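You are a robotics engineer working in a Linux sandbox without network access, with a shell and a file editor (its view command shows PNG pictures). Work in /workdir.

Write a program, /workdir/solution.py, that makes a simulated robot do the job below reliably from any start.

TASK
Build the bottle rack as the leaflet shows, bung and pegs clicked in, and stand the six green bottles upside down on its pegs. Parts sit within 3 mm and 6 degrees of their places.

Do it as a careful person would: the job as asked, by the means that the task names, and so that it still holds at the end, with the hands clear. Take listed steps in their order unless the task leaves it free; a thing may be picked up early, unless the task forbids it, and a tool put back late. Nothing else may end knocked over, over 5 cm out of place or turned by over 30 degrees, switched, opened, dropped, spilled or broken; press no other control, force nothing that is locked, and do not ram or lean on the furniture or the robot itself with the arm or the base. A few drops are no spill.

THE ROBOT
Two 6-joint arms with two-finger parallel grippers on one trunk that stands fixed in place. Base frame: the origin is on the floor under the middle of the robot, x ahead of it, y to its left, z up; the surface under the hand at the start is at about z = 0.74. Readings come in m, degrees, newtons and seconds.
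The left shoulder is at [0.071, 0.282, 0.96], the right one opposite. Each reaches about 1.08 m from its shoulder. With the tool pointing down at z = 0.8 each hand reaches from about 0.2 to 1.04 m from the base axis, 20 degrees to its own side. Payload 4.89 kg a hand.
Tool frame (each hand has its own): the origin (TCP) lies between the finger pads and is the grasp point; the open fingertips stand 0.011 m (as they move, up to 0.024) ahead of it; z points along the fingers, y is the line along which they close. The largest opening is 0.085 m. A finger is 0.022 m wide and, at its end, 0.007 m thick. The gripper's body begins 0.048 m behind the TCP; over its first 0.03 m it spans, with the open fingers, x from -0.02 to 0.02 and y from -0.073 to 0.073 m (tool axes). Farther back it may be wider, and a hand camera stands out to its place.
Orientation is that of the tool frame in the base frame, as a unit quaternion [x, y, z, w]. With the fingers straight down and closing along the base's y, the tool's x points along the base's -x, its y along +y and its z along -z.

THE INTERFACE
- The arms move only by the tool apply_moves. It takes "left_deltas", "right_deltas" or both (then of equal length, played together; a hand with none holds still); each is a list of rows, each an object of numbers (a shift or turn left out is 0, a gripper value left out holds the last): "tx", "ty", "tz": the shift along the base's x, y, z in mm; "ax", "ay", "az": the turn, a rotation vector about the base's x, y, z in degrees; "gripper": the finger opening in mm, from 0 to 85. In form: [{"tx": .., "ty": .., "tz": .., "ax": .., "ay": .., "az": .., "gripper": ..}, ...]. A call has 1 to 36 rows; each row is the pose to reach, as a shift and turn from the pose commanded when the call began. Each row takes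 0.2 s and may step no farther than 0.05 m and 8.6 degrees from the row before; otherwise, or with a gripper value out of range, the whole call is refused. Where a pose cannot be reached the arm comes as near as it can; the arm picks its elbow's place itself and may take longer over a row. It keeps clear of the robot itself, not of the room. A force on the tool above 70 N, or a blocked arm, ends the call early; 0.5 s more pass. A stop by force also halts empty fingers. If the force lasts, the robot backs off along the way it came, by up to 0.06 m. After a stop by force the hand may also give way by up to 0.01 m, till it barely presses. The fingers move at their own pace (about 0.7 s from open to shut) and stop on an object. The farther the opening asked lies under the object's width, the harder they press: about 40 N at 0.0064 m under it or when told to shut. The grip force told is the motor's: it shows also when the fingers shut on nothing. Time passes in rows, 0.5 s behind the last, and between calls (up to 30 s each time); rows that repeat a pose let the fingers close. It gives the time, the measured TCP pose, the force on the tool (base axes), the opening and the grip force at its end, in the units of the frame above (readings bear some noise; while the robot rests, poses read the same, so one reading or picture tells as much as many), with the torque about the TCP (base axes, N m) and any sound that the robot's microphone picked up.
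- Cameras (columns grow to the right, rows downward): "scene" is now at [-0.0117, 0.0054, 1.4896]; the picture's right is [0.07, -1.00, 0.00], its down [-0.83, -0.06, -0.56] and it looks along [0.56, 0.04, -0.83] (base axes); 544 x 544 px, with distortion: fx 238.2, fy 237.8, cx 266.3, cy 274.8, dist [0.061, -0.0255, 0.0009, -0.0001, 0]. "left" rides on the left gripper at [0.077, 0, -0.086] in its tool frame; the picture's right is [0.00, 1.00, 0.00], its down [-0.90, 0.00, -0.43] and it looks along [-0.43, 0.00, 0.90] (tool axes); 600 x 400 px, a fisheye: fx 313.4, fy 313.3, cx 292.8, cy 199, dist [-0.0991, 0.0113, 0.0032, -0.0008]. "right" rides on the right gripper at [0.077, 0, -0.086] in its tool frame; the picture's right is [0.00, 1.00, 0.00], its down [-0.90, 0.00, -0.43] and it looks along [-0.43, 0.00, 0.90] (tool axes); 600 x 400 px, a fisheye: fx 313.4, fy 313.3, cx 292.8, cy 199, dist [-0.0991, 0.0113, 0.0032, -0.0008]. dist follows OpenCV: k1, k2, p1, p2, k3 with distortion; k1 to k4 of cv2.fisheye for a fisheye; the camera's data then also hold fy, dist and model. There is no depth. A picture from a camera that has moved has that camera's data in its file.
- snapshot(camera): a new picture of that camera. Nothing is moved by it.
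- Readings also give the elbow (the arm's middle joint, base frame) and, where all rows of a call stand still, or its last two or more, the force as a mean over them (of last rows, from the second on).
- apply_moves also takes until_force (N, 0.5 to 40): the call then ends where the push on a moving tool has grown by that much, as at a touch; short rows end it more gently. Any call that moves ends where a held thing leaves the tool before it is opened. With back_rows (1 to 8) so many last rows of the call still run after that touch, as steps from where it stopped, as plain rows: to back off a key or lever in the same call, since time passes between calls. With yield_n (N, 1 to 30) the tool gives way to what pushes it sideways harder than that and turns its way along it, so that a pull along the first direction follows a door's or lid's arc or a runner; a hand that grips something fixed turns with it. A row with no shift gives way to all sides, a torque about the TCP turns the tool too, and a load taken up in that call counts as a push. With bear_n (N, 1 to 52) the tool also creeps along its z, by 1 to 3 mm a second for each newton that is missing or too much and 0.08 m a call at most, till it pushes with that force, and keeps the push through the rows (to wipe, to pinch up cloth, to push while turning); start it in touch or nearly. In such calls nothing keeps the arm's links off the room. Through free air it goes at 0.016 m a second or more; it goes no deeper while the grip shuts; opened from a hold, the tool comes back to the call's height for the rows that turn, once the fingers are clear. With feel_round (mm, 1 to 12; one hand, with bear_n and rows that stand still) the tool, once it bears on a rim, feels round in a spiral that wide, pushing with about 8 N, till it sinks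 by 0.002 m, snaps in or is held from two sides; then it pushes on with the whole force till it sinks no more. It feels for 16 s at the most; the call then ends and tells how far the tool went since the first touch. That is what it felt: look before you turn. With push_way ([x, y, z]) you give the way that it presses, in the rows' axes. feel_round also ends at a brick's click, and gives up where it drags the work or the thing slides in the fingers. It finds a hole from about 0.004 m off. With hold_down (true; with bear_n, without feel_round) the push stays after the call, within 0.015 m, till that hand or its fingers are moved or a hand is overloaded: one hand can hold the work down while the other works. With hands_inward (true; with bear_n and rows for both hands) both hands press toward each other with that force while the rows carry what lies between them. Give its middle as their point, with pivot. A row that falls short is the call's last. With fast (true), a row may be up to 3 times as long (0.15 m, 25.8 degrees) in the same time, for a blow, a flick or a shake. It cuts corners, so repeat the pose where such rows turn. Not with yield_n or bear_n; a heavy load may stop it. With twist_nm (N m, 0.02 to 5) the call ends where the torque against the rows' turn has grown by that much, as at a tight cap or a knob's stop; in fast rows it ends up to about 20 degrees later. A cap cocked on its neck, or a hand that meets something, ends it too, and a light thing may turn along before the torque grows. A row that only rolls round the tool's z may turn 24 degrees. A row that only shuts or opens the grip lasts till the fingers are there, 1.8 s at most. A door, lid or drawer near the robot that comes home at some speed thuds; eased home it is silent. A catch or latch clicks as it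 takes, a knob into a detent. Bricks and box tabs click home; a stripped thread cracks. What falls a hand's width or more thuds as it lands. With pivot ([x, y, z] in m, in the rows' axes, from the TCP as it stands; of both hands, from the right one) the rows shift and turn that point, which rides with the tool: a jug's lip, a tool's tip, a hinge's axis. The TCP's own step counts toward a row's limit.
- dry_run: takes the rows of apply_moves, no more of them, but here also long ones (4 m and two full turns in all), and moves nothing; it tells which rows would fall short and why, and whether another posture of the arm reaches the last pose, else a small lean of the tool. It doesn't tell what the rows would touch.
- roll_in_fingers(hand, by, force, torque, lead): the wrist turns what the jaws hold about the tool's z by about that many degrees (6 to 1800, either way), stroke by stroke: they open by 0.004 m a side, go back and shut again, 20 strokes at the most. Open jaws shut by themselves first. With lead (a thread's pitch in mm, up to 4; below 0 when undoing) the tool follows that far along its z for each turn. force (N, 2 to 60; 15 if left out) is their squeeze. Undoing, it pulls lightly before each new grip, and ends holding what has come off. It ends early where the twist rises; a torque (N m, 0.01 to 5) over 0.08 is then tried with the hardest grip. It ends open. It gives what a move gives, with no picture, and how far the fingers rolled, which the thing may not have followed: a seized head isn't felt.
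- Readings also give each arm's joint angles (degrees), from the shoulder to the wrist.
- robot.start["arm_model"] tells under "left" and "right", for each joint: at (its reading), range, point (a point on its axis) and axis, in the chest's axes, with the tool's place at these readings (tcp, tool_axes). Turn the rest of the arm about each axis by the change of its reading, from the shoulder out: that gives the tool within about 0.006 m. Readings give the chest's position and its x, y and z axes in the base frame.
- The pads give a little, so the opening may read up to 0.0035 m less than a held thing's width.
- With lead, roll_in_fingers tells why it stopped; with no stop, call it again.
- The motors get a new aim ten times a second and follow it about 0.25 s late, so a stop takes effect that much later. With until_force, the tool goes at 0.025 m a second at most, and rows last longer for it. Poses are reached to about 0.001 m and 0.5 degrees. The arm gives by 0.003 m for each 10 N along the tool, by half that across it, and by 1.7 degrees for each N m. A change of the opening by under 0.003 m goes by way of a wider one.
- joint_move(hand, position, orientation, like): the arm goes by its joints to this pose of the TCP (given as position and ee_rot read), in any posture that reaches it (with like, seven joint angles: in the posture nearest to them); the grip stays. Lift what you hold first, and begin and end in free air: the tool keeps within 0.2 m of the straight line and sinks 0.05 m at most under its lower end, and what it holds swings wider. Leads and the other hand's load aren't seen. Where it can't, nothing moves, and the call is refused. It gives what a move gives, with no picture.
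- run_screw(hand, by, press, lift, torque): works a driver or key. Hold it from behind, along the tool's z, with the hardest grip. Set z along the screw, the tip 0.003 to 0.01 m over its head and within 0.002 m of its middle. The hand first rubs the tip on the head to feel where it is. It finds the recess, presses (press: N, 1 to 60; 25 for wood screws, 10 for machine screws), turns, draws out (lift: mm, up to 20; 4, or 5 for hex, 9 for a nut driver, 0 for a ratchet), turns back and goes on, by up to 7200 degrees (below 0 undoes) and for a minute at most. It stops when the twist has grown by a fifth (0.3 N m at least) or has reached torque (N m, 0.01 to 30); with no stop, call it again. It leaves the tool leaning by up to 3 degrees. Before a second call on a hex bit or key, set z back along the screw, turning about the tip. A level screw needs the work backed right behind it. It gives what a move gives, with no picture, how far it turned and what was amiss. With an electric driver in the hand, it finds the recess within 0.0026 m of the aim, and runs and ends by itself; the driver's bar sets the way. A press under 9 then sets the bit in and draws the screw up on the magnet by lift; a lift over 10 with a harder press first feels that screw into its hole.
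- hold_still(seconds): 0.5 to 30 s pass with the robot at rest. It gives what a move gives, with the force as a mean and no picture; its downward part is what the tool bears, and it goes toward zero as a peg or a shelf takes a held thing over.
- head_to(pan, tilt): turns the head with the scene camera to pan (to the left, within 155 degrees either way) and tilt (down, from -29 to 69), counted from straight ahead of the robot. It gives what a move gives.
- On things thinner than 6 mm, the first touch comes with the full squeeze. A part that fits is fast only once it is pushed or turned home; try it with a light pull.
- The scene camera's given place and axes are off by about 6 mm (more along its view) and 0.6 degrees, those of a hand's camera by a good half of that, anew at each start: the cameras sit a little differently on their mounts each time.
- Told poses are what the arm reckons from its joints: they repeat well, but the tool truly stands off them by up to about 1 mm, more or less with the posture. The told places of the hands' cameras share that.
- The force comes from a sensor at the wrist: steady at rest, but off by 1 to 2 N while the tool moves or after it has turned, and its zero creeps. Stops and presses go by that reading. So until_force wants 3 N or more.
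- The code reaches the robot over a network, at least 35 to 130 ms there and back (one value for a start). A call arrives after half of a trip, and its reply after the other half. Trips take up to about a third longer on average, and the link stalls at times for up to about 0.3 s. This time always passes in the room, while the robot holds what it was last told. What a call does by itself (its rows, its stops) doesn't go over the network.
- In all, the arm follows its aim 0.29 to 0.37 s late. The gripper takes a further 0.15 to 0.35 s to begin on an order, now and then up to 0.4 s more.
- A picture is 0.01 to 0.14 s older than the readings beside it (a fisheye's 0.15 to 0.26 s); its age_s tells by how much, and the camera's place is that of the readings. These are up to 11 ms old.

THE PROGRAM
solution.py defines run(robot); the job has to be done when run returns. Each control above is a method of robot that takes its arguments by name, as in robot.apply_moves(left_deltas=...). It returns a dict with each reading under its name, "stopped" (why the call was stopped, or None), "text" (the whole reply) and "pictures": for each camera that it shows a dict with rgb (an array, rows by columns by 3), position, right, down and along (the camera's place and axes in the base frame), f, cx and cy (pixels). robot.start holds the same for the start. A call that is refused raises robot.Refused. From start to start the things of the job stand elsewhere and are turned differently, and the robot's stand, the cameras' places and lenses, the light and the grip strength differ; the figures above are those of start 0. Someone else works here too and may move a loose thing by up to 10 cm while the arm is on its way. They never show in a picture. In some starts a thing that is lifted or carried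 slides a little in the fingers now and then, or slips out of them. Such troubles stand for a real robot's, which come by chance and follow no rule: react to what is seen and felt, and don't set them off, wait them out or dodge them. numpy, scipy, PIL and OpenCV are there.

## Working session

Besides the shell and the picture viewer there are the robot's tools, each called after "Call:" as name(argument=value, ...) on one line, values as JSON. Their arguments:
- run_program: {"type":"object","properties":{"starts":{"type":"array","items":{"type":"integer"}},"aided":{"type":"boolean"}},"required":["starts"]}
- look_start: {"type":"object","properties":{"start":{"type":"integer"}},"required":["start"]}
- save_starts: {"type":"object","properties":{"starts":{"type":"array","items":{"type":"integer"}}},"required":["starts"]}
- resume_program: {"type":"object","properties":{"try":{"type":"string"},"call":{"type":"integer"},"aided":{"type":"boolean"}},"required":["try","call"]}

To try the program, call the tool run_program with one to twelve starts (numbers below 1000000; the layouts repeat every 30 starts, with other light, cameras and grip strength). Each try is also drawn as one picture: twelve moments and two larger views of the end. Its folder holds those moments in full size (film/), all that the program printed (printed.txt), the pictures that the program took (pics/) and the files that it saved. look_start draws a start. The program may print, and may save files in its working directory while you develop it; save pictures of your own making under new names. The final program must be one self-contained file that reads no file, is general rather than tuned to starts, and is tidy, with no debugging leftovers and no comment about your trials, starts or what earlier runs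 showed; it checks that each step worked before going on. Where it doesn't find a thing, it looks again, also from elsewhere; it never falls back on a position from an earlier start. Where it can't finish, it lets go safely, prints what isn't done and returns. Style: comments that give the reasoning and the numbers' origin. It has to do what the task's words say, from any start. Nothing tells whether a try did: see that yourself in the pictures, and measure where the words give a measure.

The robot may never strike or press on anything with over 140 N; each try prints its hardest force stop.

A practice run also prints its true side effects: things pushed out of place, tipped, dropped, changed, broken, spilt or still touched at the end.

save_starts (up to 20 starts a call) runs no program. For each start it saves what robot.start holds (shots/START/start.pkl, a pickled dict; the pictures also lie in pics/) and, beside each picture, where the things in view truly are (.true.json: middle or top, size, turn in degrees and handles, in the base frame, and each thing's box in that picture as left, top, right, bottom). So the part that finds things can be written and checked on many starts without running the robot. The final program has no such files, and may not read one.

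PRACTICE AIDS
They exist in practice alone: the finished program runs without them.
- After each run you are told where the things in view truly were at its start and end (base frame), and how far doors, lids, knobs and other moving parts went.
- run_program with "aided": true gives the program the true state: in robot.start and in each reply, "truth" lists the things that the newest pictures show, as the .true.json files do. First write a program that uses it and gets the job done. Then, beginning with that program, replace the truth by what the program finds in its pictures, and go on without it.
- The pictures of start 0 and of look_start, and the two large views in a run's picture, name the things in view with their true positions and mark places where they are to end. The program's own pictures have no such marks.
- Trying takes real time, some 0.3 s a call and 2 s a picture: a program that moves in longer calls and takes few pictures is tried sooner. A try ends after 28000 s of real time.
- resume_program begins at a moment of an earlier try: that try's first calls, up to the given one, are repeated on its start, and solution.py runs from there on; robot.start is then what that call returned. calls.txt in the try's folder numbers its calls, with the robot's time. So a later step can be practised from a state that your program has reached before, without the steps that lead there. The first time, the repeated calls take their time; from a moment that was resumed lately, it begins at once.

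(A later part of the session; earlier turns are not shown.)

```bash
cd /workdir && wc -l src/*.py && cmp solution.py /tmp/solution_v9.py && echo same
```

```text
  105 src/a_head.py
  160 src/b_things.py
  439 src/c_vision.py
  259 src/e_arm.py
  271 src/f_bench.py
  406 src/g_job.py
 1640 total
same
```

```bash
cd /workdir && cat src/e_arm.py
```

```text
# Moving

# What a hand holds: the thing, where it sits in the tool frame, and the opening that it keeps.
Load = namedtuple("Load", "thing held gap")


class Arm:
    """One arm: its kinematics, its camera, and moves given as poses in the base frame."""

    def __init__(self, robot, name):
        self.robot, self.name = robot, name
        self.side = 1 if name == "left" else -1
        model = robot.start["arm_model"][name]
        point, lateral = np.array(model["point"]), np.array(model["axis"][1])
        self.base = point[0] + robot.start["chest position"]
        self.upper, self.fore = (np.linalg.norm(np.cross(point[b] - point[a], lateral)) for a, b in ((1, 3), (3, 4)))
        self.wrist_link = abs((point[6] - point[5]) @ model["axis"][5])
        self.wrist_offset = abs((point[6] - point[0]) @ lateral)
        self.tool_length = (model["tcp"] - point[5]) @ np.array(model["tool_axes"][2])
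        self.pads = Thing(PADS, np.zeros(3))
        self.load = None
        self.makeshift = False      # the load is held in a way that only serves to set it down
        self.clicked = False
        self.blocked = []           # poses that a tray's rim, the robot's own body or the like has barred
        self.way_back = []          # from the latest such stop to where that move began
        self.read(robot.start)
        self.commanded = self.position, self.axes
        self.pose = pose_of(self.position, self.axes)

    def read(self, reply):
        self.position = np.array(reply[self.name + "_position"])
        self.axes = Rotation.from_quat(reply[self.name + "_ee_rot"]).as_matrix()
        self.gap = reply[self.name + "_finger_gap"]
        self.pull = -reply.get(self.name + "_mean force", reply[self.name + "_wrist_force"])[2]
        self.clicked |= "snap" in str(reply.get("heard"))
        if self.load:
            self.load.thing.become(self.load.held.carried(self.position, self.axes))

    def grip(self, thing, width):
        """Shut the fingers on a thing. They centre it, and their pads give by up to 3.5 mm. The bung measures
        12 to 26 mm however it is caught, and is small enough to be set down unseen in a better place."""
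        self.fingers(0)
        if not width - 0.004 < self.gap < width + 0.003:
            if not (thing.kind is BUNG and 0.011 < self.gap < 0.027):
                raise Setback("the %s hand missed a %s" % (self.name, thing.kind.name))
            self.makeshift = True
        self.load = Load(thing, thing.relative_to(self.position, self.axes), self.gap)
        self.load.held.foot[1] = 0

    def measure_load(self, view, others):
        """See how a load that hangs from the hand has slid or swung in the fingers."""
        thing, frame = self.load.thing, about("z", self.pose[3])
        if thing.kind is BUNG:
            return      # black between black fingers, it shows too little of its outline
        slid = [Thing(thing.kind, thing.foot - UP * slide, thing.axes) for slide in (0, 0.006, 0.012)]
        guesses = [one.turned(frame @ about("y", swing) @ frame.T, self.position)
                   for one in slid for swing in (0, -5, 5)]
        spread = {RAIL: (1, 0.3, 2, 0, 0.7, 0.1), PEG: (0.7, 0.3, 3, 0.3, 1, 0),
                  BOTTLE: (1.5, 0.4, 4, 0.7, 2, 0.3)}[thing.kind]
        seen = best_fit(guesses, [view], spread, others, blur=6, pivot=self.position, frame=frame)
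        # The fingers vouch for it, so less of a match will do: its like may stand right behind it.
        if seen.match > thing.kind.least_match / 2:
            self.load = self.load._replace(held=seen.relative_to(self.position, self.axes))
            thing.become(seen)

    def has_lost_load(self, reported=False):
        if not self.load or not (reported or self.gap < self.load.gap / 2):
            return False
        self.load.thing.lost, self.load = True, None
        return True

    def besides_load(self, things):
        return [thing for thing in things if not (self.load and thing is self.load.thing)]

    def look(self):
        view = View(self.robot.snapshot(camera=self.name)["pictures"][self.name], self.position, self.axes, self.gap)
        view.calibrate(self.pads)
        return view

    def calibrate(self, pads, views):
        self.pads = pads
        for view in views:
            view.calibrate(pads)

    def posture(self, pose):
        """Closed-form inverse kinematics, elbow up: how much reach is left, whether the joints
        allow the pose, and spheres round the wrist and the end of the forearm."""
        axes = axes_of(pose)
        wrist = pose[:3] - self.tool_length * axes[:, 2] - self.base
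        radius = max(np.hypot(wrist[0], wrist[1]), self.wrist_offset)
        heading = np.arctan2(wrist[1], wrist[0]) + self.side * np.arcsin(self.wrist_offset / radius)
        ahead = np.array([np.cos(heading), np.sin(heading), 0.0])
        inward = self.side * np.array([ahead[1], -ahead[0], 0.0])
        pitch = np.arctan2(-axes[:, 2] @ ahead, -axes[2, 2])
        link = np.cos(pitch) * ahead - np.sin(pitch) * UP
        roll = np.arctan2(link @ axes[:, 1], -link @ axes[:, 0])
        knee = wrist - self.wrist_link * link
        span = np.hypot(knee @ ahead, knee[2])
        elbow = np.arccos(np.clip((span ** 2 - self.upper ** 2 - self.fore ** 2)
                                  / (2 * self.upper * self.fore), -1, 1))
        forearm = np.arctan2(knee @ ahead, knee[2]) + np.arctan2(
            self.upper * np.sin(elbow), self.fore + self.upper * np.cos(elbow))
        # The joints' ranges less a margin; a tool square to the arm's plane is a singularity.
        allowed = (np.degrees(elbow) < 155 and -55 < np.degrees(forearm - pitch) < 262
                   and abs(axes[:, 2] @ inward) < 0.97 and abs(np.degrees(roll)) < 165 and radius > 0.22)
        end = knee - self.wrist_offset * inward
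        back = -np.sin(forearm) * ahead - np.cos(forearm) * UP
        centres = [wrist, knee, knee - 0.02 * link, (knee + end) / 2, end, end + 0.08 * back, end + 0.16 * back]
        spheres = np.c_[self.base + np.array(centres), np.full(len(centres), 0.048)]
        return self.upper + self.fore - span, allowed, spheres

    def reaches(self, pose):
        spare, allowed, _ = self.posture(pose)
        return allowed and spare >= 0.005

    def spheres(self, pose, gaps, load=None):
        local = np.vstack([hand_spheres(gap) for gap in np.ravel(gaps)] + ([load.held.spheres()] if load else []))
        return np.vstack([np.c_[pose[:3] + local[:, :3] @ axes_of(pose).T, local[:, 3]], self.posture(pose)[2]])

    def choose(self, options, gaps, rise, things):
        """Of (cost, pose) options, the best that can be come down to by the rise without touching the things at
        any of the gaps, or None. A quarter turn away from a relaxed wrist costs 1, and so does each 5 mm of
        room less than 25 mm; for the fingers, whose place is known better, each 1 mm less than 5 mm.
        Being like a pose that was blocked costs more than all of that."""
        obstacles, best = spheres_of(self.besides_load(things)), (np.inf, None)
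        for cost, pose in sorted(options, key=lambda option: option[0]):
            heading = heading_of(pose[:3] - self.base)
            pose = pose_at(pose[:3], heading + wrap(pose[3] - heading), *pose[4:])
            cost += abs(pose[3] - heading / 2) / 90
            cost += 12 * sum(apart(pose, other) < 0.03 and abs(pose[3] - other[3]) < 35 for other in self.blocked)
            if cost < best[0] and self.reaches(pose) and self.reaches(shifted(pose, UP * rise)):
                body = self.spheres(pose, gaps)
                bulk = body[body[:, 3] > 0.01]
                # All but the fingers must stay above the trays' rims, which are lower than the pan's.
                room = min(clearance(bulk, obstacles), (bulk[:, 2] - bulk[:, 3]).min() - TABLE_Z - PAN.height)
                least = min(room, clearance(body, obstacles))
                cost += max(0, 0.025 - room) / 0.005 + max(0, 0.005 - least) / 0.001
                if least > 0.001 and cost < best[0]:
                    best = cost, pose
        return best[1]

    @staticmethod
    def line(start, end, step=0.045):
        """Poses from start to end, in steps that one row may take (0.05 m and 8.6 degrees)."""
        probes = [axes_of(pose) for pose in np.linspace(start, end, 7)]
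        arc = 6 * max(angle_between(a, b) for a, b in zip(probes, probes[1:]))
        rows = int(max(1, np.ceil(np.linalg.norm(end[:3] - start[:3]) / step), np.ceil(arc / 8.0)))
        return list(np.linspace(start, end, rows + 1)[1:])

    def play(self, poses, gap=None, settle=0, **options):
        """Run through poses and stand still for settle rows. Returns True if a touch that was asked for ended it."""
        start, poses = self.pose, list(poses) + [poses[-1]] * settle
        if angle_between(axes_of(poses[0]), self.commanded[1]) > 8.5:
            poses.insert(0, self.pose)
        for first in range(0, len(poses), 36):
            part, rows = poses[first:first + 36], []
            for pose in part:
                turn = Rotation.from_matrix(axes_of(pose) @ self.commanded[1].T).as_rotvec(degrees=True)
                values = np.r_[(pose[:3] - self.commanded[0]) * 1000, turn]
                rows.append(dict(zip(("tx", "ty", "tz", "ax", "ay", "az"), values.tolist())))
            if gap is not None and first == 0:
                rows[0]["gripper"] = float(np.clip(gap * 1000, 0, 85))
            reply = self.robot.apply_moves(**{self.name + "_deltas": rows}, **options)
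            self.read(reply)
            stopped, short = reply["stopped"] or "", "out of reach" in reply["text"]
            if stopped or short or "bear_n" in options:
                # Rows count from the commanded pose, which the robot resets in these cases.
                self.pose = min([self.pose] + part, key=lambda pose: angle_between(axes_of(pose), self.axes))
                self.take_measured_pose()
            else:
                self.pose, self.commanded = part[-1], (part[-1][:3], axes_of(part[-1]))
            if self.has_lost_load("left the tool" in stopped):
                raise Setback("the %s hand's load slipped out" % self.name)
            if "as was asked" in stopped:
                return True
            if stopped or (short and np.linalg.norm(self.position - part[-1][:3]) > 0.01):
                reached = np.linalg.norm(np.array(poses)[:, :3] - self.position, axis=1).argmin()
                self.blocked.append(poses[-1])
                self.way_back = poses[:reached][::-1] + [start]
                raise Setback(stopped or "the %s arm fell short" % self.name)
        return False

    def back_off(self):
        way_back, self.way_back = self.way_back, []
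        if way_back:
            self.play(self.line(self.pose, way_back[0]) + way_back[1:])

    def take_measured_pose(self):
        self.pose = np.r_[self.position, self.pose[3:]]
        self.commanded = self.position, self.axes

    def move(self, pose, step=0.035, **options):
        return self.play(self.line(self.pose, pose, step), **options)

    def lift(self, height, **options):
        self.move(shifted(self.pose, UP * height), 0.015, **options)

    def move_exactly(self, pose, **options):
        """Move through free air, and take out what earlier stops have left of an offset."""
        for _ in range(2):
            self.move(pose, 0.02, settle=2, **options)
            if np.linalg.norm(self.position - pose[:3]) < 0.0006 and angle_between(axes_of(pose), self.axes) < 0.4:
                break
            self.take_measured_pose()

    def lower(self, pose, force):
        """Go gently toward a pose until something resists. Returns by how much the hand stays above it."""
        for _ in range(4):
            height = self.position[2]
            touched = self.move(pose, 0.005, settle=1, until_force=force)
            # A glancing touch ends the call as well, so only a stop without headway counts.
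            if not touched or height - self.position[2] < 0.003 or self.position[2] - pose[2] < 0.002:
                break
        return self.position[2] - pose[2]

    def fingers(self, gap):
        self.play([self.pose], gap=gap, settle=1)

    def release(self, gap):
        self.load = None
        self.fingers(gap)
        self.take_measured_pose()

    def within_reach(self, pose):
        """The pose, drawn in if it is too far, or pushed out if the elbow would fold beyond 155 degrees."""
        inward = unit((self.base - pose[:3]) * [1, 1, 0])
        for _ in range(8):
            spare = self.posture(pose)[0]
            if 0.004 <= spare <= 0.637:
                break
            pose = shifted(pose, (np.clip(spare, 0.005, 0.63) - spare) * inward)
        return pose

    def travel(self, goal, things, gap=None, lowest=0.0):
        """Go up, across and down, at the least height that clears the things well, and come to rest."""
        start, things = self.pose, self.besides_load(things)
        across = [start] + self.line(start, goal, 0.04)
        obstacles, loose = spheres_of(things), spheres_of(thing for thing in things if thing.kind is not LEAFLET)
        # Loose things may have been shifted by up to 0.1 m since they were seen, so a long way allows
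        # for that. With a load it allows for less, as what is carried low does not fall far.
        slack = min(0.03 if self.load else 0.1, apart(start, goal) / 2)
        lowest, best = max(lowest, min(start[2], goal[2])), (-np.inf, None)
        for height in np.arange(lowest, max(1.22, lowest + 0.01), 0.015):
            level = [self.within_reach(shifted(pose, UP * max(0, height - pose[2]))) for pose in across]
            body = np.vstack([self.spheres(pose, max(self.gap, gap or 0), self.load) for pose in level])
            room = min(clearance(body, obstacles), clearance(body, loose, slack),
                       (body[:, 2] - body[:, 3]).min() - TABLE_Z - 0.01)
            if room > best[0] + 0.002:
                best = room, level
            if room > 0.015:
                break
        poses = []
        for a, b in zip([start] + best[1], best[1] + [goal]):
            if not np.allclose(a, b):
                poses += self.line(a, b)
        self.play(poses or [goal], gap=gap, settle=2)
        self.take_measured_pose()
```

```bash
cd /workdir && cat src/g_job.py
```

```text
# Ways to take and to put things

# The width at which a thing is taken, the opening to come with, the rise from which the fingers clear it,
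# whether work can go on with this grip or the thing must be put down first, and the (cost, pose) options.
Grip = namedtuple("Grip", "width opening rise direct poses")
LET_GO = 0.012                        # by so much the fingers open from a thing that they have put down
WEIGHTS = {BUNG: 0.1, RAIL: 0.8, PEG: 0.2, BOTTLE: 1.7}      # N, as the wrist feels them
PUSHES = (22, 35)                     # N; a click takes up to 12, and the wrist's zero is off by up to 6


def upright_grip(thing, width, opening, rise, floor, lead, slants, direct=True, shifts=(0,)):
    """A grip from above, with the pads' lowest corner at floor over the thing's foot and its axis crossing the
    pads by lead ahead of the TCP. The first of the slants is preferred, and the least shift along its x."""
    poses = []
    for slant, yaw, shift in itertools.product(slants, range(0, 360, 180 if thing.kind is RAIL else 10), shifts):
        sine, cosine = np.sin(np.radians(slant)), np.cos(np.radians(slant))
        point = thing.at((shift, 0, floor + (fingertip(width) - lead) * cosine + 0.011 * abs(sine)))
        axes = thing.axes @ axes_of(pose_at(point, yaw, slant))
        poses.append((2 * slants.index(slant) + 50 * abs(shift), pose_of(point - lead * axes[:, 2], axes)))
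    return Grip(width, opening, rise, direct, poses)


def fallen_grip(thing, width, opening, rise, heights, depth, slants=(-150, 150)):
    """A grip across a fallen thing at one of the heights along its axis, with the pads' lowest corner by up to
    depth under it. The slants count from its axis: the smaller they are, the easier it is to stand it up."""
    poses = []
    for height, yaw, slant in itertools.product(heights, (0, 180), range(slants[0], slants[1] + 1, 5)):
        point = thing.along(height)
        axes = thing.axes @ axes_of(pose_at(point, yaw, slant))
        sine, cosine = axes[2, 0], -axes[2, 2]
        if cosine < 0.5:
            continue
        inset = min(0.018, min(depth, point[2] - thing.lowest - 0.002) / (cosine + abs(sine)))
        tcp = point - axes @ (-np.sign(sine) * np.clip(0.011 - inset, 0, 0.02 * abs(sine)), 0, fingertip(width) - inset)
        palm = np.c_[tcp + [(0.02, 0, -0.048), (-0.02, 0, -0.048)] @ axes.T, (0, 0)]
        if clearance(palm, thing.spheres()) > 0:
            poses.append((abs(slant) / 20 + 3 * (1 - cosine) + 3 * heights.index(height), pose_of(tcp, axes)))
    return Grip(width, opening, rise, False, poses)


def rail_grips(rail):
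    def across(as_it_lies, width, opening, floor, direct=False, slants=(0, 15, -15)):
        shifts = (0, 0.02, -0.02, 0.04, -0.04)      # to keep the knuckles from a neighbour
        return upright_grip(as_it_lies, width, opening, 0.05, floor, 0.016, slants, direct, shifts)

    if rail.tilt < 50:
        # One grip goes down to the rail's very foot, in case that an edge lies lower than it seems to.
        # Where there is no room for a finger beside the rail, its middle stud serves as a handle.
        level = rail.tilt < 1
        return ([across(rail, 0.046, opening, 0.007, level) for opening in ((0.054,) if level else (0.07, 0.054))]
                + [across(rail, 0.046, 0.062, 0.001), upright_grip(rail, 0.009, 0.03, 0.05, 0.015, 0.016, (0,), level)])
    if rail.tilt > 130:
        # With a slant of 30 degrees it can be handed over just like a bottle, which turns it.
        overturned = Thing(RAIL, rail.along(0.014), rail.axes @ about("x", 180))
        return [across(overturned, 0.046, 0.064, 0.002, True, (30,)), across(overturned, 0.046, 0.056, 0.005)]
    side = np.sign(rail.axes[2, 1])
    on_edge = Thing(RAIL, rail.at((0, -side * 0.023, 0.007)), rail.axes @ about("x", -90 * side))
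    return [across(on_edge, 0.014, 0.04, 0.03)]


def grips_for(thing):
    """The ways to take a thing as it stands or lies, the best first."""
    if thing.kind is RAIL:
        return rail_grips(thing)
    if thing.tilt < 20:
        # The slant takes the palm off the top of a peg or bottle, and gives the camera a view of its foot.
        how = {BUNG: (0.0125, 0.04, 0.04, 0.0125, 0.012, (0, 15, 25)),      # by its knob
               PEG: (0.015, 0.04, 0.065, 0.034, 0.0, (25, 15, 35)),
               BOTTLE: (0.026, 0.06, 0.05, 0.1265, 0.007, (30,))}           # by its neck
        return [upright_grip(thing, *how[thing.kind])]
    if thing.kind is BOTTLE:
        return [fallen_grip(thing, 0.056, 0.074, 0.08, (0.07,), 0.026, (-70, 60)),
                fallen_grip(thing, 0.056, 0.07, 0.08, (0.08,), 0.026, (65, 85)),
                fallen_grip(thing, 0.056, 0.064, 0.08, (0.06, 0.08, 0.04, 0.015), 0.01)]
    if thing.kind is PEG:
        # The upper half of its foot stands out above a rail or a rim that its shaft lies against.
        return [fallen_grip(thing, 0.015, 0.03, 0.05, (0.038,), 0.01, (-60, 50)),
                fallen_grip(thing, 0.015, 0.026, 0.05, (0.034,), 0.01, (-120, 120)),
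                fallen_grip(thing, 0.03, 0.042, 0.05, (0.006,), 0.005),
                fallen_grip(thing, 0.03, 0.042, 0.05, (0.006,), -0.0005)]
    # The bung is taken by its flange or, being as long as it is wide, in whatever way there is room for.
    shifts = 0.005 * np.array([(0, 0, 0), (1, 0, 0), (-1, 0, 0), (0, 1, 0), (0, -1, 0), (0, 0, 1), (0, 0, 2)])
    return ([fallen_grip(thing, 0.022, 0.036, 0.04, (0.0085,), 0.007, (-most, most)) for most in (50, 150)]
            + [upright_grip(Thing(BUNG, foot), 0.022, 0.038, 0.04, 0.003, 0.016, (0, 20, 35), False)
               for foot in np.r_[thing.middle[:2], thing.lowest] + shifts])


def placings(load, wanted, cost=0.0):
    """The (cost, pose) options that bring a load to where it is wanted, as it sits in the fingers now. Close over
    the table the hand can only lean so far; a rail then drops flat from the tilt that is left, and the bung
    either stands or topples into a new try."""
    leans = {BUNG: [(45, 20, 360), (45, 0, 360), (20, 10, 360)], RAIL: [(40, 45, 55)]}.get(wanted.kind, [(90, 10, 2)])
    turns = range(0, 360, 180 if wanted.kind is RAIL else 360 if 20 < wanted.tilt < 160 else 10)
    for (slant, swing, tolerance), turn in itertools.product(leans, turns):
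        exact = pose_of(np.zeros(3), about("z", turn) @ wanted.axes @ load.held.axes.T)
        pose = np.r_[exact[:4], np.clip(exact[4:], (-slant, -swing), (slant, swing))]
        tilt, carried = np.linalg.norm(exact - pose), load.held.carried(pose[:3], axes_of(pose))
        if tilt <= tolerance:
            resting = carried.put_on(np.r_[wanted.middle[:2], wanted.lowest])
            yield cost + tilt / 5, shifted(pose, resting.foot - carried.foot)


# The job


class Job:
    """Works through the leaflet one move at a time. Each move is chosen from what the hands hold
    and the seats lack, so after a setback the work goes on from whatever state the pictures show."""

    def __init__(self, robot):
        self.robot = robot
        self.arms = self.left, self.right = Arm(robot, "left"), Arm(robot, "right")
        self.bench = Bench(self.arms)
        self.focus = None             # the place of the latest work
        self.misfits = set()          # (thing, seat) pairs that went home without a click
        self.fumbles = []             # numbers of the grips that have failed since one held

    def build(self):
        moves, troubled, most_done = 0, False, 0
        # Trying every peg on a stud takes up to 11 moves, and getting a fallen thing back about 8. After
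        # 12 missed grasps in a row every grip has been tried, and more would only push things about.
        while moves < 45 and len(self.fumbles) < 12:
            moves, done = moves + 1, sum(bool(seat.thing) for seat in self.bench.seats)
            if done > most_done:
                moves, most_done = 0, done
                self.bench.doubted.clear()
            try:
                if troubled:
                    self.recover()
                    troubled = False
                elif self.bench.missing() and self.bench.surveys < 2:
                    self.bench.survey()
                elif PAN in self.bench.missing():
                    raise Setback("the pan is not in sight")
                elif self.bench.next_seats():
                    self.advance(self.bench.next_seats())
                else:
                    self.bench.inspect(self.bench.pan.thing.foot)
                    if not self.bench.next_seats():
                        return
            except (Setback, self.robot.Refused) as setback:
                print("Setback: %s." % setback)
                troubled = True

    def recover(self):
        """Let what fell come to rest, free the empty hands, and see how things stand."""
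        reply = self.robot.hold_still(seconds=3)
        for arm in self.arms:
            arm.read(reply)
            arm.take_measured_pose()
            arm.has_lost_load()
            arm.back_off()
        for thing in [thing for thing in self.bench.things if thing.lost]:
            self.bench.things.remove(thing)
            self.focus = thing.middle
        self.free_empty_hands()
        if self.focus is None:
            self.bench.survey()
        else:
            self.bench.inspect(self.focus)

    def free_empty_hands(self):
        """Open the fingers from whatever they have caught, and draw back a hand that reaches in sideways."""
        for arm in self.arms:
            if not arm.load and arm.gap < 0.08:
                arm.release(arm.gap + 0.015)
            if not arm.load and abs(arm.pose[5]) > 45:
                arm.move(shifted(arm.pose, (0, arm.side * 0.08, 0)))

    def advance(self, seats):
        """Make the next move toward filling one of these seats, the farthest first."""
        seats = sorted(seats, key=lambda seat: -apart(seat.wanted().foot, self.right.base))

        def seats_for(thing):
            return [seat for seat in seats if seat.kind is thing.kind and (thing, seat) not in self.misfits]

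        useless = [arm for arm in self.arms if arm.load and (arm.makeshift or not seats_for(arm.load.thing))]
        if useless:
            self.set_down(useless[0])
        elif self.right.load:
            seat = seats_for(self.right.load.thing)[0]
            {BUNG: self.click_in, RAIL: self.lay_rail, PEG: self.click_in, BOTTLE: self.stand_on_peg}[seat.kind](seat)
        elif self.left.load:
            self.hand_over()
        else:
            parts = [thing for thing in self.bench.loose() if thing.kind in WEIGHTS and not self.bench.is_stuck(thing)]
            if not any(map(seats_for, parts)):
                self.misfits.clear()
            self.fetch(seats[0].kind, parts, list(filter(seats_for, parts)))

    def approach(self, arm, target, options, gaps, rise):
        """Bring the hand by the rise over the best of the poses that options() gives, with room for the fingers
        at these gaps, and measure the target and the load from there. Returns that pose as corrected."""
        for _ in range(3):
            pose = arm.choose(options(), gaps, rise, self.bench.besides(target))
            if pose is None:
                raise Setback("the %s hand has no room or no reach" % arm.name)
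            self.focus = pose[:3]
            self.bench.make_way_for(arm, pose)
            arm.travel(shifted(pose, UP * rise), self.bench.things, None if arm.load else np.max(gaps))
            view = arm.look()
            if arm.load:
                arm.measure_load(view, self.bench.besides(arm.load.thing))
            self.bench.confirm(target, view)
            corrected = min((option for _, option in options()), default=pose, key=lambda option:
                            angle_between(axes_of(option), axes_of(pose)) + 1000 * apart(option, pose))
            corrected[3] = pose[3] + wrap(corrected[3] - pose[3])
            if apart(corrected, pose) < 0.006:
                return corrected
        raise Setback("the measures under the %s hand do not settle" % arm.name)

    def fetch(self, kind, parts, fitting):
        """Pick up a part that has fallen, since it may lie in the way, or else the nearest of the
        fitting ones. If none of them can be got at, pick up a neighbour that hems them in."""
        needed = [thing for thing in parts if thing.tilt > 1]
        needed += sorted((thing for thing in fitting if thing not in needed),
                         key=lambda thing: (not thing.tumbled, apart(thing.foot, self.bench.pan.thing.foot)))
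        neighbours = [thing for thing in parts
                      if thing not in needed and clearance(thing.spheres(), spheres_of(needed)) < 0.05]
        for thing in needed + neighbours:
            if thing.tumbled and thing.kind in (BUNG, PEG):
                self.bench.examine(thing)
            self.bench.hemmed = needed if thing in neighbours else []
            if self.take(thing):
                return
        raise Setback("no %s is within sight and reach" % kind.name)

    def take(self, thing):
        """Lift a thing, if there is room and reach. What the hand that needs it cannot get,
        the other one takes, to put it down in a better place. Grips that failed are tried last."""
        user, helper = self.arms if thing.kind is BOTTLE or thing.kind is RAIL and thing.tilt > 130 else self.arms[::-1]
        grips, others = grips_for(thing), self.bench.besides(thing)
        for number, arm in itertools.product(sorted(range(len(grips)), key=self.fumbles.count), (user, helper)):
            width, opening, rise, direct, poses = grips[number]
            pose = arm.choose(poses, (opening, width), rise, others)
            if pose is None:
                continue
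            arm.makeshift = arm is helper or not direct or bool(self.bench.hemmed)
            load = Load(thing, thing.relative_to(pose[:3], axes_of(pose)), width)
            if arm.makeshift and arm.choose(self.ways_down(load), width + LET_GO, 0.04, others) is None:
                continue
            pose = self.approach(arm, thing, lambda: grips_for(thing)[number].poses, (opening, width), rise)
            self.fumbles.append(number)
            if arm.lower(pose, 8) > 0.005:
                arm.blocked.append(pose)
                raise Setback("something is in the way of the %s hand" % arm.name)
            arm.grip(thing, width)
            self.lift_off(arm, rise)
            self.fumbles.clear()
            return True
        return False

    def lift_off(self, arm, rise):
        """Lift the load, weighing it on the way. A thing that is jammed on a tray or in the pan would drag that over
        the table, so it is put back. Either adds 3 N or more, while the reading is good to about 1 N."""
        thing, idle = arm.load.thing, max(arm.pull, 0)      # less than zero means that the grip presses it down
        arm.lift(0.02, settle=3)
        if arm.pull - idle > WEIGHTS[thing.kind] + 2.2:
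            arm.lift(-0.02)
            arm.release(arm.load.gap + LET_GO)
            self.bench.snagged.append(copy.copy(thing))
            raise Setback("a %s is stuck to what it stands on" % thing.kind.name)
        arm.lift(rise - 0.02)

    def ways_down(self, load):
        return [option for cost, place in self.bench.resting_places(load.thing)
                for option in placings(load, place, cost)]

    def set_down(self, arm):
        """Put the load on a free place near by, upright if the grip allows. It is only let go once it is
        felt to land, at a height that its uncertain seat in the fingers can account for."""
        thing, opening = arm.load.thing, arm.load.gap + LET_GO
        pose = self.approach(arm, None, lambda: self.ways_down(arm.load), opening, 0.04)
        arm.lower(shifted(pose, -UP * 0.016), 4)
        if not -0.014 < arm.position[2] - pose[2] < 0.019:
            arm.blocked.append(pose)
            raise Setback("a %s has not landed where it was to be put down" % thing.kind.name)
        arm.release(opening)
        thing.become(min((place for _, place in self.bench.resting_places(thing)),
                         key=lambda place: 1000 * apart(place.foot, thing.foot) + abs(place.tilt - thing.tilt)))
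        thing.tumbled = arm.makeshift
        arm.lift(0.06)

    def click_in(self, seat):
        """Press the bung or a peg home. Pegs look alike but do not each catch on every stud, so one that goes
        down in silence is drawn off again. One that stays high has missed: the chamfers take in 2 mm."""
        arm, thing = self.right, self.right.load.thing
        for nudge in ((0, 0), (0.002, 0), (-0.002, 0), (0, 0.002), (0, -0.002)):
            pose = self.approach(arm, seat.base.thing, lambda: placings(arm.load, seat.wanted()), 0.035, 0.05)
            arm.move_exactly(shifted(pose, about("z", pose[3]) @ (*nudge, 0.013)))      # studs are 9 mm high
            arm.clicked = False
            for push in PUSHES:
                arm.play([arm.pose], settle=12, bear_n=push, push_way=[0, 0, -1])
                if arm.clicked:
                    self.let_go_in(seat, 0.035)
                    return
                # Some 4 mm short of home it is riding up on its catch, and would lift the rail or the pan along.
                if not 0.001 < arm.position[2] - pose[2] < 0.006:
                    break
            home = thing.kind is PEG and arm.position[2] - pose[2] < 0.004
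            arm.lift(0.03)
            if home:
                break
        self.misfits.add((thing, seat))
        if not home:
            raise Setback("a %s does not go down in its place" % thing.kind.name)

    def let_go_in(self, seat, opening):
        seat.thing = self.right.load.thing
        self.right.release(opening)
        seat.thing.become(seat.wanted())
        self.right.lift(0.05, settle=1)

    def lay_rail(self, seat):
        """Lower a rail between its ribs, whose chamfers take in 3 mm. It hides the pan's ends from the camera, so
        if it stays high it is tried to either side along its length. It counts as seated once pictures show it so."""
        arm, rail = self.right, self.right.load.thing
        pose = self.approach(arm, seat.base.thing, lambda: placings(arm.load, seat.wanted()), 0.056, 0.04)
        for nudge in (0, -0.003, 0.003, 0):
            nudged = shifted(pose, about("z", pose[3]) @ (nudge, 0, 0))
            arm.move_exactly(shifted(nudged, UP * 0.017))
            if arm.lower(shifted(nudged, -UP * 0.003), 8) < 0.007:
                break
        if arm.position[2] - pose[2] > 0.011:      # higher than on top of the ribs
            raise Setback("something is in the way of a rail")
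        arm.release(0.056)
        rail.become(seat.wanted())
        arm.lift(0.04)
        self.bench.inspect(self.bench.pan.thing.foot)
        if seat.thing is None:
            raise Setback("a rail has not gone down between its ribs")

    def hand_over(self):
        """Pass a bottle, or a rail that has overturned, from the left hand to the right, level and above the
        rack. Both close vertically, since a bottle's weight would turn it between pads that closed sideways."""
        left, right, thing = self.left, self.right, self.left.load.thing
        # Over the table, within the left arm's reach, and 20 degrees off the right wrist's singularity.
        self.focus = place = np.array([np.clip(self.bench.pan.thing.foot[0], 0.52, 0.6), 0.1, 1.02])
        left.travel(pose_at(place + UP * 0.1, 110, 30), self.bench.things)
        right.travel(pose_at(place + (0, -0.37, 0.04), 0, 30), self.bench.things, 0.085)
        left.move(pose_at(place, 180, 30, 90))
        left.makeshift = True      # if this fails, a new grip is more promising than a repeat
        if thing.kind is BOTTLE:
            right.move(pose_at(thing.along(-0.068), 0, 30, 90), settle=2)
            seen = fit(thing, [right.look()], (2, 5, 1, 1, 0, 4), blur=8, pivot=left.position)
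            if not seen.convincing:
                raise Setback("the bottle in the left hand is not where it should be")
            thing.become(seen)
            point, width = thing.along(0.012), 0.056
        else:
            # As deep as the left hand's fingers and beside them, on the side of the rail's middle.
            to_middle = thing.along(0.007) - place
            point, width = place + (np.copysign(0.04, to_middle[0]), 2 * to_middle[1], 0), 0.046
            right.move(pose_at(point - (0, 0.08, 0), 0, 30, 90))
        right.move_exactly(pose_at(point, 0, 30, 90))
        right.makeshift = thing.kind is RAIL
        right.grip(thing, width)
        left.release(0.06)
        left.move(shifted(left.pose, (0, 0.08, 0)))
        self.bench.make_way_for(right)
        right.move(pose_at(place + (0, -0.17, 0.09), 0, 30))

    def stand_on_peg(self, seat):
        """Lower a bottle over its peg until its mouth is felt to land, and see that it stays when let go."""
        arm, bottle, as_gripped = self.right, self.right.load.thing, self.right.load
        pose = self.approach(arm, seat.base.thing, lambda: placings(arm.load, seat.wanted()), 0.068, 0.09)
        arm.move_exactly(shifted(pose, UP * 0.076))      # the peg reaches 67 mm into the bottle
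        arm.lower(shifted(pose, -UP * 0.016), 6)
        # Its length in the fingers is only known to 7 mm, being seen end-on.
        if not -0.014 < arm.position[2] - pose[2] < 0.012:
            arm.move(shifted(pose, UP * 0.09), 0.01)
            arm.load = as_gripped      # so that the errors of repeated measures do not add up
            raise Setback("a bottle has not landed on the foot of its peg")
        self.let_go_in(seat, 0.068)
        if arm.look().lacks(bottle, self.bench.besides(bottle)):
            seat.thing, bottle.lost = None, True
            raise Setback("a bottle has not stayed on its peg")

    def finish(self):
        """Put down what the hands hold, take them clear, and tell how far the job got."""
        for arm in self.arms:
            for way in (self.set_down, self.set_down, self.set_down_below):
                with contextlib.suppress(Setback, self.robot.Refused):
                    if arm.load:
                        way(arm)
        with contextlib.suppress(Setback, self.robot.Refused):
            self.free_empty_hands()
            self.bench.make_way_for()
        undone = ["%s (%d of %d in place)" % (name, sum(bool(seat.thing) for seat in seats), len(seats))
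                  for name, seats in self.bench.steps.items() if not all(seat.thing for seat in seats)]
        print("Not done: %s." % ", ".join(undone) if undone else "The rack is built and holds the six bottles.")

    @staticmethod
    def set_down_below(arm):
        arm.lower(shifted(arm.pose, UP * (TABLE_Z - arm.load.thing.lowest)), 4)
        arm.release(arm.load.gap + LET_GO)


def run(robot):
    job = Job(robot)
    try:
        job.build()
    finally:
        job.finish()
```

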